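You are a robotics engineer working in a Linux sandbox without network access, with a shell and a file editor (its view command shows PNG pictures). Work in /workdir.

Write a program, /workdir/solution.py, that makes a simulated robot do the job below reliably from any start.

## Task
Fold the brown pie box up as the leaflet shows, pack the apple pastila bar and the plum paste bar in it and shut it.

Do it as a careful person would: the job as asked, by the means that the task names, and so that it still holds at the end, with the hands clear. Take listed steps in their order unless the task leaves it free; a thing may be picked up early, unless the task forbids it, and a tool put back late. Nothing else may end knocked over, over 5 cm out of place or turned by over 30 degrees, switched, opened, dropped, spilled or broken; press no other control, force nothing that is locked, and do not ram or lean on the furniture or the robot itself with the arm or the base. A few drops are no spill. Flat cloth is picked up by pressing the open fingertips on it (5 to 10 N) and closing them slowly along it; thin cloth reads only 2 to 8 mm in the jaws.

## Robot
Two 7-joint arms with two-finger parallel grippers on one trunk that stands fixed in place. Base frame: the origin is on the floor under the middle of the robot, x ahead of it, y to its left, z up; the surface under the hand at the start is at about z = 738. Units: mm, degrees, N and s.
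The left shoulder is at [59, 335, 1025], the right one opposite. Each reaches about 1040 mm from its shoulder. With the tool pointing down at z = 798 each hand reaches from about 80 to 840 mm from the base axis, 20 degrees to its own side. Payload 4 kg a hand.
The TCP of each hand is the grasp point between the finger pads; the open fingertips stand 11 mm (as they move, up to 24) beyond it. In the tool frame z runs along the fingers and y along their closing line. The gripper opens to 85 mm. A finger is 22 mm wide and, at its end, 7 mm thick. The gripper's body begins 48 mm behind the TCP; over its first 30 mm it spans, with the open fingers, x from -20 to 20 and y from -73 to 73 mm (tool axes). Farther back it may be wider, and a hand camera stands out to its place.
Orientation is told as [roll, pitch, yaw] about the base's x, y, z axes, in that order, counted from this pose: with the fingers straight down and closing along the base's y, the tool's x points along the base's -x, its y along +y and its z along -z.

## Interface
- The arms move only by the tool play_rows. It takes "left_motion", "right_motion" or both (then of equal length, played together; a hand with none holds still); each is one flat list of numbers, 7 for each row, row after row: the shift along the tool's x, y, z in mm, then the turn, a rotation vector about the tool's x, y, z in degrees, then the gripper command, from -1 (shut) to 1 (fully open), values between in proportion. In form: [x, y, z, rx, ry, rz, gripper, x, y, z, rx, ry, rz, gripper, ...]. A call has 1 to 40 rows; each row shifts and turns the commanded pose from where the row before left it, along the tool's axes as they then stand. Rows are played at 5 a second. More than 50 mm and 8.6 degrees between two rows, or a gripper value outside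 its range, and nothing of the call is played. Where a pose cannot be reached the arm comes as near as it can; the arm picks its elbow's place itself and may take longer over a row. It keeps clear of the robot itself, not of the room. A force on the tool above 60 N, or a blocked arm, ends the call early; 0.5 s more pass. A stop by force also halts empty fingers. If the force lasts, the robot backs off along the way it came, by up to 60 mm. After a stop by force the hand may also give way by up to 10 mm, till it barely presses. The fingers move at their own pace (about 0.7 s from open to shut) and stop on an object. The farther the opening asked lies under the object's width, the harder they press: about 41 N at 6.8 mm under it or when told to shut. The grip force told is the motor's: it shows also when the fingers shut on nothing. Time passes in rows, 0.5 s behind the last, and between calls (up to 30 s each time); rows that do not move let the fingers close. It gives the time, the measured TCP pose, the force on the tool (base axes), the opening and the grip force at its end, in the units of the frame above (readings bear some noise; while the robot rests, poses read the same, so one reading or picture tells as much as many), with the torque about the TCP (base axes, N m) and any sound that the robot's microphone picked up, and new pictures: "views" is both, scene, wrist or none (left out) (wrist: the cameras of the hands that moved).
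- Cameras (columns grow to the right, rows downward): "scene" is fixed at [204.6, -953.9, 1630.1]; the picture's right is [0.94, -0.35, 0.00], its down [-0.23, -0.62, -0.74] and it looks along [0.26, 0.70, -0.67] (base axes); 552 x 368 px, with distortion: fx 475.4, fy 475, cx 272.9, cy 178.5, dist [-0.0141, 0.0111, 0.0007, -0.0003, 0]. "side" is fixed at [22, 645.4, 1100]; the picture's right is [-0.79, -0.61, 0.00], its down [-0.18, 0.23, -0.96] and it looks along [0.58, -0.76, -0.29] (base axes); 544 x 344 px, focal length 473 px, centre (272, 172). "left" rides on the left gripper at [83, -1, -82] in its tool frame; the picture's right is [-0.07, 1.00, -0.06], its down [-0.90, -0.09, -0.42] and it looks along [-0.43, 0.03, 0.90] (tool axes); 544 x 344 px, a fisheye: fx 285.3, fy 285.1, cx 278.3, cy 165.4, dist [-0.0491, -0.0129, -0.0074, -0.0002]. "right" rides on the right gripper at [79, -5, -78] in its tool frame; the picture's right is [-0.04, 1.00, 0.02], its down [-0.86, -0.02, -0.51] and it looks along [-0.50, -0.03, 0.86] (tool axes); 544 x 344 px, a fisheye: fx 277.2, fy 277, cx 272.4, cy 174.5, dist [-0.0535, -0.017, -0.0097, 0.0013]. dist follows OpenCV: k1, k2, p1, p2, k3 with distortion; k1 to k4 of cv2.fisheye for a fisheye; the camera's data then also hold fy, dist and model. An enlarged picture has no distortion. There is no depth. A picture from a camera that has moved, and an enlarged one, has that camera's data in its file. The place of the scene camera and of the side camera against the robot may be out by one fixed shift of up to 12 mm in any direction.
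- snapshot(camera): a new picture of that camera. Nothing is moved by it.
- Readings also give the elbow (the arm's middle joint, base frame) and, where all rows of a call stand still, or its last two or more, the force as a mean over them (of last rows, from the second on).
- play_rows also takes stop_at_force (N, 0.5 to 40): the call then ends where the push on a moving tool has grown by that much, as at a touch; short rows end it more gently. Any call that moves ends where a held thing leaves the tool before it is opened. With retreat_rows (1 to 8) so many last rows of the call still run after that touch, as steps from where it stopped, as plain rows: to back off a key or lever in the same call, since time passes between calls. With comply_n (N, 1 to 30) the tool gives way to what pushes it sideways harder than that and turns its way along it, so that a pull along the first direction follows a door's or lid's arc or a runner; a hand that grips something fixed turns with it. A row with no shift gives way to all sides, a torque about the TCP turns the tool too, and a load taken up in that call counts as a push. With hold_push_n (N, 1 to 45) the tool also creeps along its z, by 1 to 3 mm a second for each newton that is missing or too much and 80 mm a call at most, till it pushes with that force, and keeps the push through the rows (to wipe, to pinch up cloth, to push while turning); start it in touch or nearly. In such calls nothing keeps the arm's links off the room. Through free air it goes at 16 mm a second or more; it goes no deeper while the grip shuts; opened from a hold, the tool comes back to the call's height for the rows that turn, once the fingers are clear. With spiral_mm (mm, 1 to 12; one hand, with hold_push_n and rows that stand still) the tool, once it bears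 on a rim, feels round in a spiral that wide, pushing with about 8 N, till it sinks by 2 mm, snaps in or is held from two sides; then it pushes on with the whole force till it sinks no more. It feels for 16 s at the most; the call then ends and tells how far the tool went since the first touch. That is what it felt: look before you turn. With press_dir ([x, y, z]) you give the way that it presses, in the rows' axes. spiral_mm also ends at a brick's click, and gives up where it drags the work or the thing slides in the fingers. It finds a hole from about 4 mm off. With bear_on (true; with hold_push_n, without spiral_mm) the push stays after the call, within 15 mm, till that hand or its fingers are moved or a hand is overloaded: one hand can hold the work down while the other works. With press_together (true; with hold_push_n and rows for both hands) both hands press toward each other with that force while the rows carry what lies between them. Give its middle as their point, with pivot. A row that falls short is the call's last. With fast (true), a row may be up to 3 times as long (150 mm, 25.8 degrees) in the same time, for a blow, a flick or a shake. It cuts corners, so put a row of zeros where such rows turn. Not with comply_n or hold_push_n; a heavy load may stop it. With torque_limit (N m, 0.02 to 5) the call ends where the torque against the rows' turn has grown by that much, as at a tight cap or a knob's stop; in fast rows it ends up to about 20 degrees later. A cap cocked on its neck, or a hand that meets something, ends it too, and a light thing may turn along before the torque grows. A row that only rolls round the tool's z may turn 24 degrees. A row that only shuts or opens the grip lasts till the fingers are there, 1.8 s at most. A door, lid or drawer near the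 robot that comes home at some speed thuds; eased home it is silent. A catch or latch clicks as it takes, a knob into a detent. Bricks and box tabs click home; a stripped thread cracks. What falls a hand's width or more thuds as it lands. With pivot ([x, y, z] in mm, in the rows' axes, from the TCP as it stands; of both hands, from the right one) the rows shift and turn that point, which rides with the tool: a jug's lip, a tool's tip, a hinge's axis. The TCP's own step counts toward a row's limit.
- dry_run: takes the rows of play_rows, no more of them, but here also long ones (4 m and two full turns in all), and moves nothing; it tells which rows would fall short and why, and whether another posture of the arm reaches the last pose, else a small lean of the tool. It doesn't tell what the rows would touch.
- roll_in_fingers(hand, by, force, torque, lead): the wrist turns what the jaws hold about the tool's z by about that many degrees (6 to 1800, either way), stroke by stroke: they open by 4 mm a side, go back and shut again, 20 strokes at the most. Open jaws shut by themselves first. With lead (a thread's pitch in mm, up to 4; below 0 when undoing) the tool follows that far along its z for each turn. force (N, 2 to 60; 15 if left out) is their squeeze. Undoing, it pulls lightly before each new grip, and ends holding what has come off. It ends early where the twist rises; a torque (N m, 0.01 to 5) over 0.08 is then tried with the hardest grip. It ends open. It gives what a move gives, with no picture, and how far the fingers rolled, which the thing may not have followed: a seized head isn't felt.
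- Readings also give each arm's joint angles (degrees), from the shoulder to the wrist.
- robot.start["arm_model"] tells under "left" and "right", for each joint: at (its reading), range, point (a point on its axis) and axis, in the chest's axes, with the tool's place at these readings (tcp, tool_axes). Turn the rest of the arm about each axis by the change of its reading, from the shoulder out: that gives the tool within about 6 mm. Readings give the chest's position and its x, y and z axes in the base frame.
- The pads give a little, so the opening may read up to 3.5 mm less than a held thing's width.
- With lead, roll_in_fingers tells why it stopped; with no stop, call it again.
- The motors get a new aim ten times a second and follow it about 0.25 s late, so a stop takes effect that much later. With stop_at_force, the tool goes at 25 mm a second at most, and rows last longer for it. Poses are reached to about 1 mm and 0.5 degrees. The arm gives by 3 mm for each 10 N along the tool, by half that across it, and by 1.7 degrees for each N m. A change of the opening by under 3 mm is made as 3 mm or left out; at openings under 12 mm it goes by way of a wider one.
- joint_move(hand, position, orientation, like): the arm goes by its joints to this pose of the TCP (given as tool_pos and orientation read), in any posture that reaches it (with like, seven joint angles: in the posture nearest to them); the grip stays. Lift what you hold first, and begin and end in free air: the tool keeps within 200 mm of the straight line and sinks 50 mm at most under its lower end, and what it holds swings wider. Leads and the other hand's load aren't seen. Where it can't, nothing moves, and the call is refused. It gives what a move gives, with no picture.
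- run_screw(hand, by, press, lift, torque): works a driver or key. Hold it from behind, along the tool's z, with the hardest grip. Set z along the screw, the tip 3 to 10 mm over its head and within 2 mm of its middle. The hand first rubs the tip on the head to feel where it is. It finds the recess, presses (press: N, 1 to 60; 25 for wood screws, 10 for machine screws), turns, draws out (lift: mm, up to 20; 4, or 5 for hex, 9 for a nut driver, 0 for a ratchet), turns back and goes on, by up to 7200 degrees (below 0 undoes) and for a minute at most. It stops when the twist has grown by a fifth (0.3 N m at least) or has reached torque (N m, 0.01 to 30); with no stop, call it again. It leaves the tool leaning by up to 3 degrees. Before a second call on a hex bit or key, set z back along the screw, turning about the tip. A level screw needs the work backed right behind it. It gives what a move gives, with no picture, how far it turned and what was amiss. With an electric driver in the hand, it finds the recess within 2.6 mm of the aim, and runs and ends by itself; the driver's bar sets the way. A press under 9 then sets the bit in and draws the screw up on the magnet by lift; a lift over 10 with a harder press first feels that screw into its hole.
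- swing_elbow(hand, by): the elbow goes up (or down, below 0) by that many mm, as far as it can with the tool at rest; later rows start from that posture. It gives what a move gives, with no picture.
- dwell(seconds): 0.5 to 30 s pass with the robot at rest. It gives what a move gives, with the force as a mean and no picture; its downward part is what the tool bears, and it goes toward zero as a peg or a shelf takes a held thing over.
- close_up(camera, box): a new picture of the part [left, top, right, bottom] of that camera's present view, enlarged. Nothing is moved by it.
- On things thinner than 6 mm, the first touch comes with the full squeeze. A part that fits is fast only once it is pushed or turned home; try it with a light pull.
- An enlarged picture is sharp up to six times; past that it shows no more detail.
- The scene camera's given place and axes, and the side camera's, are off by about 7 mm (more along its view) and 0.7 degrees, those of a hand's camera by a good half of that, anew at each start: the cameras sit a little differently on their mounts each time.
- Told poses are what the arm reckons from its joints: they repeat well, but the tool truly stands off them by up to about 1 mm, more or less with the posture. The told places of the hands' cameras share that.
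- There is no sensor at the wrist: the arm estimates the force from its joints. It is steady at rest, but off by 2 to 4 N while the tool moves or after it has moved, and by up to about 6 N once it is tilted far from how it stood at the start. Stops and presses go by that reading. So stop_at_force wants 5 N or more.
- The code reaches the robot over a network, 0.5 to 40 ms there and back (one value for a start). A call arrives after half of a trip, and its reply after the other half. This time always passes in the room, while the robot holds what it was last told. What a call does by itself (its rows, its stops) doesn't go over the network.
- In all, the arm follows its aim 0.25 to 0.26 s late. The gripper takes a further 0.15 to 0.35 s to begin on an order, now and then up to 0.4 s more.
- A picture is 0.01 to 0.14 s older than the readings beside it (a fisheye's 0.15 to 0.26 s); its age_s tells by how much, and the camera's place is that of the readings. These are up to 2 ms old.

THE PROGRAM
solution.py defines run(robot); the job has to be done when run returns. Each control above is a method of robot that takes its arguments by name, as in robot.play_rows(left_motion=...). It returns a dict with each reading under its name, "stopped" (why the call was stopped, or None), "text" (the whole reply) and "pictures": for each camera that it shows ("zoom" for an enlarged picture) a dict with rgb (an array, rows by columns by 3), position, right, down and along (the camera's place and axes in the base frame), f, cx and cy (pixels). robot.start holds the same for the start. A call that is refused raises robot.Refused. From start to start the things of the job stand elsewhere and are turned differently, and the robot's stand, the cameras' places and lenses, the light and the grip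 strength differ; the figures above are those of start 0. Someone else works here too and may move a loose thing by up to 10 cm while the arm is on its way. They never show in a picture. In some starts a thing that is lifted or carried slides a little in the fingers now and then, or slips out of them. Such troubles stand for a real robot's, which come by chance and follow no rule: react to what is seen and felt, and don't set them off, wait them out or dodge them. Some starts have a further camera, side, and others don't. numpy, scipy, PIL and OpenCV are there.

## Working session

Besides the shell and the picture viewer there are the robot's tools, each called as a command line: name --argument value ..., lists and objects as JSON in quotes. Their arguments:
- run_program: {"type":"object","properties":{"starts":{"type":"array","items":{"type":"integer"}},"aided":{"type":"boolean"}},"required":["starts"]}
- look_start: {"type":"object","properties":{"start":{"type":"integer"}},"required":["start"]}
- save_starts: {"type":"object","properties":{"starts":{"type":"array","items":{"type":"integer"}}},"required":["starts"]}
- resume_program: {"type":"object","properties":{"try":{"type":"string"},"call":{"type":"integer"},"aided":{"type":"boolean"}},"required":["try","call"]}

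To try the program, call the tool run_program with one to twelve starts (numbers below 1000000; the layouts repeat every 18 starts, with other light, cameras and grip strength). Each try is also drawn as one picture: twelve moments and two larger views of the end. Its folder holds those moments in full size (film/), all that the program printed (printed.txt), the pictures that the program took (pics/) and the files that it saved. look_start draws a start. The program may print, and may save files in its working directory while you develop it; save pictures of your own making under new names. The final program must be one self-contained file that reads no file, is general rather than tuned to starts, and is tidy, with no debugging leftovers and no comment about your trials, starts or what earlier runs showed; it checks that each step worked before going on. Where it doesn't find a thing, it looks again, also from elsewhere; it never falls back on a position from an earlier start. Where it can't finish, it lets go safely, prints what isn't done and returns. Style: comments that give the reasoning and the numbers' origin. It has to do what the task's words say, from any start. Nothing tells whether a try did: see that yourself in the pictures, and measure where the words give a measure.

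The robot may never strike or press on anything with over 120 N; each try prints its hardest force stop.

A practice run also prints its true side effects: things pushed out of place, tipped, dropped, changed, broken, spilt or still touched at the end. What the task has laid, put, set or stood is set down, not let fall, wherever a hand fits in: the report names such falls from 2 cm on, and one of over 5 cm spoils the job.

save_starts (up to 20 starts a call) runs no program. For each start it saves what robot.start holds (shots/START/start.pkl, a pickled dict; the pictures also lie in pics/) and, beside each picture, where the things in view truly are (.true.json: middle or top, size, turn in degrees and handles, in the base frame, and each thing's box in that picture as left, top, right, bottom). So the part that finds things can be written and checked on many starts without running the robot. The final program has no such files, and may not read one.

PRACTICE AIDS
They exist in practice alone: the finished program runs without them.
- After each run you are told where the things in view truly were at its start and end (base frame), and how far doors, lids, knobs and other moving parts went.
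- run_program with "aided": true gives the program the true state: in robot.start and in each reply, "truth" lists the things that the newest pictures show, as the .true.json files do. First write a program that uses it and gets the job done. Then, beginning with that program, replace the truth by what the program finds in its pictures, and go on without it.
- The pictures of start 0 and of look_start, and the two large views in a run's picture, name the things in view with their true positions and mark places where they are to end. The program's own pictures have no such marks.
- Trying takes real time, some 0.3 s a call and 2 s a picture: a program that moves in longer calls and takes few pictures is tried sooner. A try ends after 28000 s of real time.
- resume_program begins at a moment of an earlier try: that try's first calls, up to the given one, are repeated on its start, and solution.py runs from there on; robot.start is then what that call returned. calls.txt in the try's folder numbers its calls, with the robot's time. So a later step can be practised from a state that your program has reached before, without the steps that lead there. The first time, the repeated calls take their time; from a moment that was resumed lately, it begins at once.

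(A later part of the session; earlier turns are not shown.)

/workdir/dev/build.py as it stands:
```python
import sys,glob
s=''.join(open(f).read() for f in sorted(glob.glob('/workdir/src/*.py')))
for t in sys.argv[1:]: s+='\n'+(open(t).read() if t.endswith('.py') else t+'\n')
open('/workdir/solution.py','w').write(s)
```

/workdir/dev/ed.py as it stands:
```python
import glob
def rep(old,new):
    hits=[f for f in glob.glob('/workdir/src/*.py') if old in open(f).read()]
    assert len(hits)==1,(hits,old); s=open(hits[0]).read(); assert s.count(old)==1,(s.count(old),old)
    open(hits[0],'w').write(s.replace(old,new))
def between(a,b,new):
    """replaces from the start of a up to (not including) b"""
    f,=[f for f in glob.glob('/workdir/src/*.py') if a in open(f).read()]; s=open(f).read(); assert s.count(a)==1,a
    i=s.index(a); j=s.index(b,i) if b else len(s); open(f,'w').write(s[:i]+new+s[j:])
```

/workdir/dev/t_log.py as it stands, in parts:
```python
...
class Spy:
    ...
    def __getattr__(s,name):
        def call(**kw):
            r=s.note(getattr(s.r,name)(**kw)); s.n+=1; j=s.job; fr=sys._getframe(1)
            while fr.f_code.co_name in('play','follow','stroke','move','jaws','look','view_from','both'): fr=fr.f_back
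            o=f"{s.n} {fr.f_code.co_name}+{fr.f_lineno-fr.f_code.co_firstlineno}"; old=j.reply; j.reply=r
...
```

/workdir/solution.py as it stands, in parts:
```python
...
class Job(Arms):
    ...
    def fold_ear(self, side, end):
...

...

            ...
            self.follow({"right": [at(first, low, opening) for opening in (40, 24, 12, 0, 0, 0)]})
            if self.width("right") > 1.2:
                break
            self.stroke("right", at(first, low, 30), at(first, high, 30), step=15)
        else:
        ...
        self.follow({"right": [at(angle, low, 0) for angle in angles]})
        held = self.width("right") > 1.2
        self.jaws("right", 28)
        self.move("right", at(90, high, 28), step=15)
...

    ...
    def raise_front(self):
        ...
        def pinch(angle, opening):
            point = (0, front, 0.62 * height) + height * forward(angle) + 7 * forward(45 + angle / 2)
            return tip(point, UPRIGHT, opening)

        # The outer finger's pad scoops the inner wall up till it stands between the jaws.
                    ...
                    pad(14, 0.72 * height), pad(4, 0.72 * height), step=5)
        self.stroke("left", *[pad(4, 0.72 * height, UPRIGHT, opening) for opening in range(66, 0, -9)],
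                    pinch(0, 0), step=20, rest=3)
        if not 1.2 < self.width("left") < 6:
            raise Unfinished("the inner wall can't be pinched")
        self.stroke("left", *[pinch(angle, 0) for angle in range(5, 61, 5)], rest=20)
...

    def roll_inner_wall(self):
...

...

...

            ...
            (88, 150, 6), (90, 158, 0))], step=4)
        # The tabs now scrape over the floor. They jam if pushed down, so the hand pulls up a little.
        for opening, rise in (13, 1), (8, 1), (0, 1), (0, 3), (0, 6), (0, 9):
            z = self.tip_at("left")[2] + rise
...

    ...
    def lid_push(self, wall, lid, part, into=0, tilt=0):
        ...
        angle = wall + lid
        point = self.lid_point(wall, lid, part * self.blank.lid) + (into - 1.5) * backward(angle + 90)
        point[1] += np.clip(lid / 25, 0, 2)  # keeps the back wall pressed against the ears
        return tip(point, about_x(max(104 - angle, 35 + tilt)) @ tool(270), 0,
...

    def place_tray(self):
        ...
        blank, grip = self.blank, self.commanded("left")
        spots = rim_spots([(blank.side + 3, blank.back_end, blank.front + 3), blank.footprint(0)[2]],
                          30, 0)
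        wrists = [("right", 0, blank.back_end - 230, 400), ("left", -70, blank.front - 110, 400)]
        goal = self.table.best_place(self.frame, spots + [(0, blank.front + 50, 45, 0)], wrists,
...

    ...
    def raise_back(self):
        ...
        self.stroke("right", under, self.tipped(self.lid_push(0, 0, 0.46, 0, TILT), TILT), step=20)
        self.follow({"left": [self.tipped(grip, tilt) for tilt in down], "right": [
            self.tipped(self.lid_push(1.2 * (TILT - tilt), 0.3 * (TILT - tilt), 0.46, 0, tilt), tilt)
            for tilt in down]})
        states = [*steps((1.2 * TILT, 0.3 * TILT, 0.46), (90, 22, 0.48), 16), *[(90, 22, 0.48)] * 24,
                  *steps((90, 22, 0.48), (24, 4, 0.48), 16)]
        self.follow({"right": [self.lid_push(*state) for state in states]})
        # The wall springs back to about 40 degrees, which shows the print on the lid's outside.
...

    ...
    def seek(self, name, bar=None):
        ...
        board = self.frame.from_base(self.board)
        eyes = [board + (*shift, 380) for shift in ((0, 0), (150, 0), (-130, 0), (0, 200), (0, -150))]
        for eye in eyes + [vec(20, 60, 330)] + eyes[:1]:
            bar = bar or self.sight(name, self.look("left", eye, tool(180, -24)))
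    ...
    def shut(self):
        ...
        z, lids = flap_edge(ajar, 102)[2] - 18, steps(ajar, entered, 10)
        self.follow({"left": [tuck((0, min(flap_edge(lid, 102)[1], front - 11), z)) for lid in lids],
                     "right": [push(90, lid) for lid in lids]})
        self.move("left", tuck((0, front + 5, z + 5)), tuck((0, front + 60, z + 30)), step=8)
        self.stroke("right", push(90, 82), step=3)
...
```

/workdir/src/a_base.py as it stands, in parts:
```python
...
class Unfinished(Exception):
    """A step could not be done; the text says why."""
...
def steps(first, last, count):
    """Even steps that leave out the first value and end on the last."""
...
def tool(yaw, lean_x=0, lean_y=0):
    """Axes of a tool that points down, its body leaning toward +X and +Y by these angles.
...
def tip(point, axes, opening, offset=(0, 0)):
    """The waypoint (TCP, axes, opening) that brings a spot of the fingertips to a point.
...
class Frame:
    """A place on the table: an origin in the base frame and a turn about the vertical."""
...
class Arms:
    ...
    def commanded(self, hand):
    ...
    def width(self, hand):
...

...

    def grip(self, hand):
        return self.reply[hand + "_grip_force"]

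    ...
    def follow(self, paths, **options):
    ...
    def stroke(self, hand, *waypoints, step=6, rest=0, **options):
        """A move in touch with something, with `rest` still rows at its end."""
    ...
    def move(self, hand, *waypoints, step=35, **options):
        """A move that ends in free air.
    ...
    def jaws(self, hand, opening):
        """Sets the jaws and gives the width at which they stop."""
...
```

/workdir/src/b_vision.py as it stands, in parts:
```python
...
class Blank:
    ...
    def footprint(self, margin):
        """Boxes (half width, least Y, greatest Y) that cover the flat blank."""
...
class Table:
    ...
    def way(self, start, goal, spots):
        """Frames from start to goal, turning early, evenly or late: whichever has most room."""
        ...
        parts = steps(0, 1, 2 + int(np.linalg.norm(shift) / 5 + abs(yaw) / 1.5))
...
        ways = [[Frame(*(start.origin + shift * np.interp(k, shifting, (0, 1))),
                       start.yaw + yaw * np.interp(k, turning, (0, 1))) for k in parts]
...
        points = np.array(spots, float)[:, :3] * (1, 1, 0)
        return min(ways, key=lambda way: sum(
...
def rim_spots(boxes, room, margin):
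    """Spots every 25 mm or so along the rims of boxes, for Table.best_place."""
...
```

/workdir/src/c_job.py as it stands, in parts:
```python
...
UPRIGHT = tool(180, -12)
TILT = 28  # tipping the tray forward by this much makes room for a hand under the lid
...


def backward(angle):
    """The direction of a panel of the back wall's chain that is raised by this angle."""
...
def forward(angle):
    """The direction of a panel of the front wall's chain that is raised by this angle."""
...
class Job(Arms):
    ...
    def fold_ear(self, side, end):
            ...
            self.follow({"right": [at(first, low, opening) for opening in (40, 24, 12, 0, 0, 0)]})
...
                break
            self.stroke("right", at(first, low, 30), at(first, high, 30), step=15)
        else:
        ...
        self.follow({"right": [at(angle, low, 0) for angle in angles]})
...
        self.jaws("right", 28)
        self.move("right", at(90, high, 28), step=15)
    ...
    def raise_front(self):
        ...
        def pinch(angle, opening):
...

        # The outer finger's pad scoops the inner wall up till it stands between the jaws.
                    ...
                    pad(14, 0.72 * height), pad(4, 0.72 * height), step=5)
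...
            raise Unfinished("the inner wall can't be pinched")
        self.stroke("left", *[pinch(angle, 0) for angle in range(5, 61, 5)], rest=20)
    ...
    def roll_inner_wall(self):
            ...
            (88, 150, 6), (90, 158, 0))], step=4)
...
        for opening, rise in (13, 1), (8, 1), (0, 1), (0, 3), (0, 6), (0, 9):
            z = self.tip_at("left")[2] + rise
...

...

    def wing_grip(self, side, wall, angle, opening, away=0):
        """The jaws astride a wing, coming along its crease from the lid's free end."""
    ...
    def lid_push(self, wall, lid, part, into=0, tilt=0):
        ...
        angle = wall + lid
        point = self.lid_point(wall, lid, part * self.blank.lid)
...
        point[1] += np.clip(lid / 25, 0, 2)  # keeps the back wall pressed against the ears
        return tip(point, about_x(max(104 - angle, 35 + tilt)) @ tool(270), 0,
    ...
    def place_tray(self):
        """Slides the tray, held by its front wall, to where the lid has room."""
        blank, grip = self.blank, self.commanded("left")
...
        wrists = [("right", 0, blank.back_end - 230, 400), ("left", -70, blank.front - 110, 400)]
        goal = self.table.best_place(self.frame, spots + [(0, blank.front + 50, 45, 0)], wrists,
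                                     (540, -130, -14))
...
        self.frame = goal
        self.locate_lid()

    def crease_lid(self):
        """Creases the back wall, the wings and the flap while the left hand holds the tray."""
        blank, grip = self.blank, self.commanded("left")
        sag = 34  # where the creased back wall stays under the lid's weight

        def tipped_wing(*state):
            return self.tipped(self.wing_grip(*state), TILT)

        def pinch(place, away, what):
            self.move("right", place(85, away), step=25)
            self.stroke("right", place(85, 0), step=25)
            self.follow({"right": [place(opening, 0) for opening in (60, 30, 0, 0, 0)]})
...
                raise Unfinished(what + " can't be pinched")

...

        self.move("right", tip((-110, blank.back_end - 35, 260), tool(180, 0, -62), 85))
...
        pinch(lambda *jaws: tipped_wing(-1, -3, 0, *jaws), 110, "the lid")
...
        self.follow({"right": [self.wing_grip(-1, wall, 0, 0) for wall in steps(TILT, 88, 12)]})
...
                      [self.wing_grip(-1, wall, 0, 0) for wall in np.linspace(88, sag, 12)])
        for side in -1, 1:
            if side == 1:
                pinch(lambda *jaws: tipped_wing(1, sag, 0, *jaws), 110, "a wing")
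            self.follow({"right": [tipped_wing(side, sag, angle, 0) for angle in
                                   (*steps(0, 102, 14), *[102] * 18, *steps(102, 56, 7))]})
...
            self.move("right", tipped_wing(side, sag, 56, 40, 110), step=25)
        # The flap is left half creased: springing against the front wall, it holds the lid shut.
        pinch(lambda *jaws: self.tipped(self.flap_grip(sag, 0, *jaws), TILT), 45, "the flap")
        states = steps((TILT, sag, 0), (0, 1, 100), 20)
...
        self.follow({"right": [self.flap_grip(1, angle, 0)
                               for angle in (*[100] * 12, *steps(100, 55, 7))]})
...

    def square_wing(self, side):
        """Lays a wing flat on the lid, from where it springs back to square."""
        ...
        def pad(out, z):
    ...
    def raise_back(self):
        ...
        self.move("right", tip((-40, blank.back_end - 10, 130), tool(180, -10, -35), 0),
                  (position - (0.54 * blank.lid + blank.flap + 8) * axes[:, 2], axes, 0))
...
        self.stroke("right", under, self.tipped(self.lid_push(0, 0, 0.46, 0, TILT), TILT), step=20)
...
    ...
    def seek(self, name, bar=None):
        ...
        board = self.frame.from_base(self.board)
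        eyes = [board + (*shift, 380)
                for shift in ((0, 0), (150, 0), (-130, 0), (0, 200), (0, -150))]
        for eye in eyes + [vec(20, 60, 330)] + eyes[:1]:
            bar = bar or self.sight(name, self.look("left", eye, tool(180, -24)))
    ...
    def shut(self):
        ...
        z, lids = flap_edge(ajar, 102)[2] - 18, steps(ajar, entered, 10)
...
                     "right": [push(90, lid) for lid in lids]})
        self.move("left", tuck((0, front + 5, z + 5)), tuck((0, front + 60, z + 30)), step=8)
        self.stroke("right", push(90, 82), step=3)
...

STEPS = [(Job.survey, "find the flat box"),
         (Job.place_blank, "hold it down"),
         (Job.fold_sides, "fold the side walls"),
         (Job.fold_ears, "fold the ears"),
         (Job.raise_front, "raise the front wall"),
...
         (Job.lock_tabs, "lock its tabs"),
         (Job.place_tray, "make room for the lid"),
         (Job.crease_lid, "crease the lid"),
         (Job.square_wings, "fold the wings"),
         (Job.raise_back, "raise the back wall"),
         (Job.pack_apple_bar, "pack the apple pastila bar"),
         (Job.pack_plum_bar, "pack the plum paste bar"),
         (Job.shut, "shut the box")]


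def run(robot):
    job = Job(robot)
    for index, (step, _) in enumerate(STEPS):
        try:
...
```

```bash
cd /workdir && ls runs/059_start14 runs/067_start14; cat runs/059_start14/printed.txt; grep -n "crease_lid\|pinch" runs/059_start14/log.txt | head -40 | cut -c1-230
```

```text
runs/059_start14:
calls.txt
film
film.png
log.txt
pics
printed.txt
solution.py
states.pkl
views.pkl

runs/067_start14:
calls.txt
film
film.png
log.txt
pics
printed.txt
solution.py
states.pkl
views.pkl
gap -1.2; WLH[157 146 57]; @[516 -204 -10]; ns88 fs87 nfe-40 ffe-38 nbe-39 fbe-38; nfe87 ffe87 nbe87 fbe87; fw32 wt11 iw27; fw90 wt56 iw122; wt91 iw90; @[540 -130 -14]; bw33 nw56 fwg56 flap54; bw2 nw94 fwg94; wt87 bw40 lid6; bw89 lid91 flap89; DONE
159:== crease_lid
160:125 crease_lid+20 | r p[-110 -349 260] e[-0 -0 -0] F[-1 -1 -2] g85.2/0 |
161:126 crease_lid+21 | l p[-36 83 26] e[-0 -0 0] F[2 -1 1] g9.6/23 | bw=-2 brown[-0 11 35 -0 27]
162:127 pinch+1 | r p[-102 -291 181] e[-1 -0 0] F[0 -2 -0] g85.2/0 |
163:128 pinch+2 | r p[-100 -191 134] e[1 -0 0] F[-2 -1 -1] g85.2/0 |
164:129 pinch+3 | r p[-100 -192 134] e[1 -1 -0] F[-1 -0 -1] g2.8/18 |
165:130 crease_lid+23 | l p[-37 71 27] e[-1 1 1] F[2 2 1] g9.6/23 | r p[-100 -207 72] e[1 -2 -0] F[-1 -3 -1] g3.1/18 | lid=7 brown[-1 1 3 -0 1]
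166:131 crease_lid+24 | r p[-100 -79 154] e[0 -1 3] F[0 -3 7] g3.1/18 | nbe=89 bw=84 lid=5
167:132 crease_lid+25 | l p[-36 83 26] e[-0 -1 0] F[3 -1 0] g9.6/23 | r p[-100 -126 203] e[1 -0 -0] F[-1 -1 2] g2.8/18 | lid=-0 brown[-1 10 34 -0 27]
168:133 crease_lid+29 | r p[-89 -107 213] e[0 -1 -0] F[0 -1 1] g2.8/18 | nw=56
169:134 crease_lid+31 | r p[-89 -107 215] e[0 -1 -0] F[1 -0 1] g40.0/0 |
170:135 crease_lid+32 | r p[-89 -158 311] e[0 -1 0] F[-1 -1 0] g40.0/0 | bw=35
171:136 pinch+1 | r p[101 -177 300] e[0 -0 -0] F[-1 -0 1] g85.2/0 |
172:137 pinch+2 | r p[100 -125 203] e[-1 0 -0] F[0 -1 0] g85.2/0 |
173:138 pinch+3 | r p[101 -126 202] e[0 -0 -0] F[-1 0 0] g2.8/18 |
174:139 crease_lid+29 | r p[90 -106 213] e[1 0 -0] F[-0 1 -1] g2.8/19 | fwg=56
175:140 crease_lid+31 | r p[89 -107 214] e[0 -0 -1] F[-0 -1 0] g40.0/0 |
176:141 crease_lid+32 | r p[89 -158 311] e[0 -0 0] F[0 1 0] g40.0/0 | bw=33
177:142 pinch+1 | r p[0 -178 301] e[0 0 -0] F[0 -1 -1] g85.2/0 |
178:143 pinch+2 | r p[-0 -157 262] e[-0 0 0] F[1 0 0] g85.2/0 |
179:144 pinch+3 | r p[1 -157 262] e[1 -0 0] F[1 0 0] g3.1/18 |
180:145 crease_lid+36 | l p[-36 70 27] e[-0 -0 0] F[2 -2 1] g9.6/23 | r p[1 -260 29] e[1 1 0] F[2 2 3] g3.1/18 | nbe=88 flap=100 brown[0 2 2 -0 0]
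181:146 crease_lid+37 | r p[0 -279 25] e[0 -0 0] F[1 -1 0] g3.1/18 | flap=56
182:147 crease_lid+39 | r p[0 -278 25] e[0 1 -0] F[-0 -1 -0] g23.9/0 | flap=54
183:148 crease_lid+40 | r p[1 -318 84] e[1 0 0] F[0 -1 -0] g23.9/0 |
```

```bash
cd /workdir && cp -r src tmp/src_bak_068 && PYTHONPATH=dev python3 - <<'EOF'
from ed import *
rep('''        ways = [[Frame(*(start.origin + shift * np.interp(k, shifting, (0, 1))),
                       start.yaw + yaw * np.interp(k, turning, (0, 1))) for k in parts]
                for shifting, turning in (((0, 1), (0, 1)), ((0, 0.6), (0.4, 1)), ((0.4, 1), (0, 0.6)))]
''','''        early, evenly, late = (0, 0.6), (0, 1), (0.4, 1)
        ways = [[Frame(*(start.origin + shift * np.interp(k, shifting, (0, 1))),
                       start.yaw + yaw * np.interp(k, turning, (0, 1))) for k in parts]
                for shifting, turning in ((evenly, evenly), (early, late), (late, early))]
''')
rep('''            point = (0, front, 0.62 * height) + height * forward(angle) + 7 * forward(45 + angle / 2)
            return tip(point, UPRIGHT, opening)
''','''            top = height * forward(angle) + 7 * forward(45 + angle / 2)  # the top is 7 mm wide
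            return tip(top + (0, front, 0.62 * height), UPRIGHT, opening)
''')
rep('''        self.stroke("left", *[pad(4, 0.72 * height, UPRIGHT, opening) for opening in range(66, 0, -9)],
                    pinch(0, 0), step=20, rest=3)
        if not 1.2 < self.width("left") < 6:
''','''        closing = [pad(4, 0.72 * height, UPRIGHT, opening) for opening in range(66, 0, -9)]
        self.stroke("left", *closing, pinch(0, 0), step=20, rest=3)
        if not self.has_card("left"):
''')
rep('''        # The tabs now scrape over the floor. They jam if pushed down, so the hand pulls up a little.
''','''        # The tabs now scrape over the floor. They jam if pushed down, so the hand lifts a little.
''')
rep('''        point = self.lid_point(wall, lid, part * self.blank.lid) + (into - 1.5) * backward(angle + 90)
''','''        point = self.lid_point(wall, lid, part * self.blank.lid)
        point += (into - 1.5) * backward(angle + 90)
''')
rep('''        spots = rim_spots([(blank.side + 3, blank.back_end, blank.front + 3), blank.footprint(0)[2]],
                          30, 0)
''','''        tray, wings = (blank.side + 3, blank.back_end, blank.front + 3), blank.footprint(0)[2]
        spots = rim_spots([tray, wings], 30, 0)
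''')
rep('''        self.stroke("left", *[self.carried(grip, frame)
                              for frame in self.table.way(self.frame, goal, spots)], step=12, rest=2)
''','''        way = self.table.way(self.frame, goal, spots)
        self.stroke("left", *[self.carried(grip, frame) for frame in way], step=12, rest=2)
''')
rep('''        self.follow({"left": [self.tipped(grip, tilt) for tilt in down], "right": [
            self.tipped(self.lid_push(1.2 * (TILT - tilt), 0.3 * (TILT - tilt), 0.46, 0, tilt), tilt)
            for tilt in down]})
        states = [*steps((1.2 * TILT, 0.3 * TILT, 0.46), (90, 22, 0.48), 16), *[(90, 22, 0.48)] * 24,
                  *steps((90, 22, 0.48), (24, 4, 0.48), 16)]
''','''        self.tip_tray(grip, LOWERING, [
            self.lid_push(1.2 * (TILT - tilt), 0.3 * (TILT - tilt), 0.46, 0, tilt)
            for tilt in LOWERING])
        upright = 90, 22, 0.48
        states = [*steps((1.2 * TILT, 0.3 * TILT, 0.46), upright, 16), *[upright] * 24,
                  *steps(upright, (24, 4, 0.48), 16)]
''')
rep('''        blank, grip = self.blank, self.commanded("left")
        down = np.linspace(TILT, 0, 12)
        position, axes, _ = under''','''        blank, grip = self.blank, self.commanded("left")
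        position, axes, _ = under''')
rep('''axes[:, 2], axes, 0))
        self.follow({"left": [self.tipped(grip, tilt) for tilt in down[::-1]]})
''','''axes[:, 2], axes, 0))
        self.tip_tray(grip, TIPPING)
''')
rep('''        eyes = [board + (*shift, 380) for shift in ((0, 0), (150, 0), (-130, 0), (0, 200), (0, -150))]
''','''        eyes = [board + (*shift, 380)
                for shift in ((0, 0), (150, 0), (-130, 0), (0, 200), (0, -150))]
''')
rep('''        self.follow({"left": [tuck((0, min(flap_edge(lid, 102)[1], front - 11), z)) for lid in lids],
                     "right": [push(90, lid) for lid in lids]})
''','''        edges = [min(flap_edge(lid, 102)[1], front - 11) for lid in lids]
        self.follow({"left": [tuck((0, y, z)) for y in edges],
                     "right": [push(90, lid) for lid in lids]})
''')
rep('''TILT = 28  # tipping the tray forward by this much makes room for a hand under the lid
''','''TILT = 28  # tipping the tray forward by this much makes room for a hand under the lid
TIPPING, LOWERING = np.linspace(0, TILT, 12), np.linspace(TILT, 0, 12)
''')
rep('''    def wing_grip(self, side''','''    def tip_tray(self, grip, tilts, waypoints=None):
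        """The left hand tips the tray, while the right one may keep to waypoints on it."""
        paths = {"left": [self.tipped(grip, tilt) for tilt in tilts]}
        if waypoints:
            paths["right"] = [self.tipped(*pair) for pair in zip(waypoints, tilts)]
        self.follow(paths)

    def wing_grip(self, side''')
between('''    def crease_lid(self):''','''    def square_wing(self''','''    def crease_lid(self):
        """Creases the back wall, the wings and the flap while the left hand holds the tray."""
        blank, grip = self.blank, self.commanded("left")
        sag = 34  # where the creased back wall stays under the lid's weight

        def tipped_wing(*state):
            return self.tipped(self.wing_grip(*state), TILT)

        def pinch(place, away, what):
            self.move("right", place(85, away), step=25)
            self.stroke("right", place(85, 0), step=25)
            self.follow({"right": [place(opening, 0) for opening in (60, 30, 0, 0, 0)]})
            if not self.has_card("right"):
                raise Unfinished(what + " can't be pinched")

        def unpinch(opening, what):
            if not self.has_card("right"):
                raise Unfinished(what + " slipped from the fingers")
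            self.jaws("right", opening)

        self.move("right", tip((-110, blank.back_end - 35, 260), tool(180, 0, -62), 85))
        self.tip_tray(grip, TIPPING)
        pinch(lambda *jaws: tipped_wing(-1, -3, 0, *jaws), 110, "the lid")
        self.tip_tray(grip, LOWERING, [self.wing_grip(-1, wall, 0, 0) for wall in TIPPING])
        self.follow({"right": [self.wing_grip(-1, wall, 0, 0) for wall in steps(TILT, 88, 12)]})
        self.tip_tray(grip, TIPPING,
                      [self.wing_grip(-1, wall, 0, 0) for wall in np.linspace(88, sag, 12)])
        for side in -1, 1:
            if side == 1:
                pinch(lambda *jaws: tipped_wing(1, sag, 0, *jaws), 110, "a wing")
            self.follow({"right": [tipped_wing(side, sag, angle, 0) for angle in
                                   (*steps(0, 102, 14), *[102] * 18, *steps(102, 56, 7))]})
            unpinch(40, "a wing")
            self.move("right", tipped_wing(side, sag, 56, 40, 110), step=25)
        # The flap is left half creased: springing against the front wall, it holds the lid shut.
        pinch(lambda *jaws: self.tipped(self.flap_grip(sag, 0, *jaws), TILT), 45, "the flap")
        states = steps((TILT, sag, 0), (0, 1, 100), 20)
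        self.tip_tray(grip, states[:, 0], [self.flap_grip(*state, 0) for state in states[:, 1:]])
        self.follow({"right": [self.flap_grip(1, angle, 0)
                               for angle in (*[100] * 12, *steps(100, 55, 7))]})
        unpinch(24, "the flap")
        self.move("right", self.flap_grip(1, 55, 24, 70), step=20)

''')
rep('''            if self.width("right") > 1.2:
                break
''','''            if self.has_card("right"):
                break
''')
rep('''        held = self.width("right") > 1.2
''','''        held = self.has_card("right")
''')
rep('''    def grip(self, hand):
''','''    def has_card(self, hand):
        return 1.2 < self.width(hand) < 6  # it is 3 mm thick, and the pads give a little

    def grip(self, hand):
''')
between('STEPS = [','''

def run(robot)''','''STEPS = [(Job.survey, "find the flat box"),
         (Job.place_blank, "hold it down"),
         (Job.fold_sides, "fold the side walls"),
         (Job.fold_ears, "fold the ears"),
         (Job.raise_front, "raise the front wall"),
         (Job.roll_inner_wall, "roll the inner wall over"),
         (Job.lock_tabs, "lock its tabs"),
         (Job.place_tray, "make room for the lid"),
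         (Job.crease_lid, "crease the lid"),
         (Job.square_wings, "fold the wings"),
         (Job.raise_back, "raise the back wall"),
         (Job.pack_apple_bar, "pack the apple pastila bar"),
         (Job.pack_plum_bar, "pack the plum paste bar"),
         (Job.shut, "shut the box")]
''')
EOF
awk 'length>100{print FILENAME": "FNR": "length}' src/*.py
# widths read at ear pinches in earlier runs (has_card needs <6)
grep -h "fold_ear+\(1[0-9]\|2[0-9]\)" runs/059_*/log.txt | grep -o "g[0-9.]*/[1-9][0-9]*" | cut -c2- | cut -d/ -f1 | sort -n | awk '{a[NR]=$1}END{print NR,a[1],a[int(NR/2)],a[NR-1],a[NR]}'
```

```text
120 2.6 2.9 3.3 3.3
```

```bash
cd /workdir && sed -i "s/'view_from','both')/'view_from','both','tip_tray')/" dev/t_log.py && python3 dev/build.py dev/t_log.py && python3 -c "import ast;ast.parse(open('solution.py').read())"
```

```text
(no output)
```

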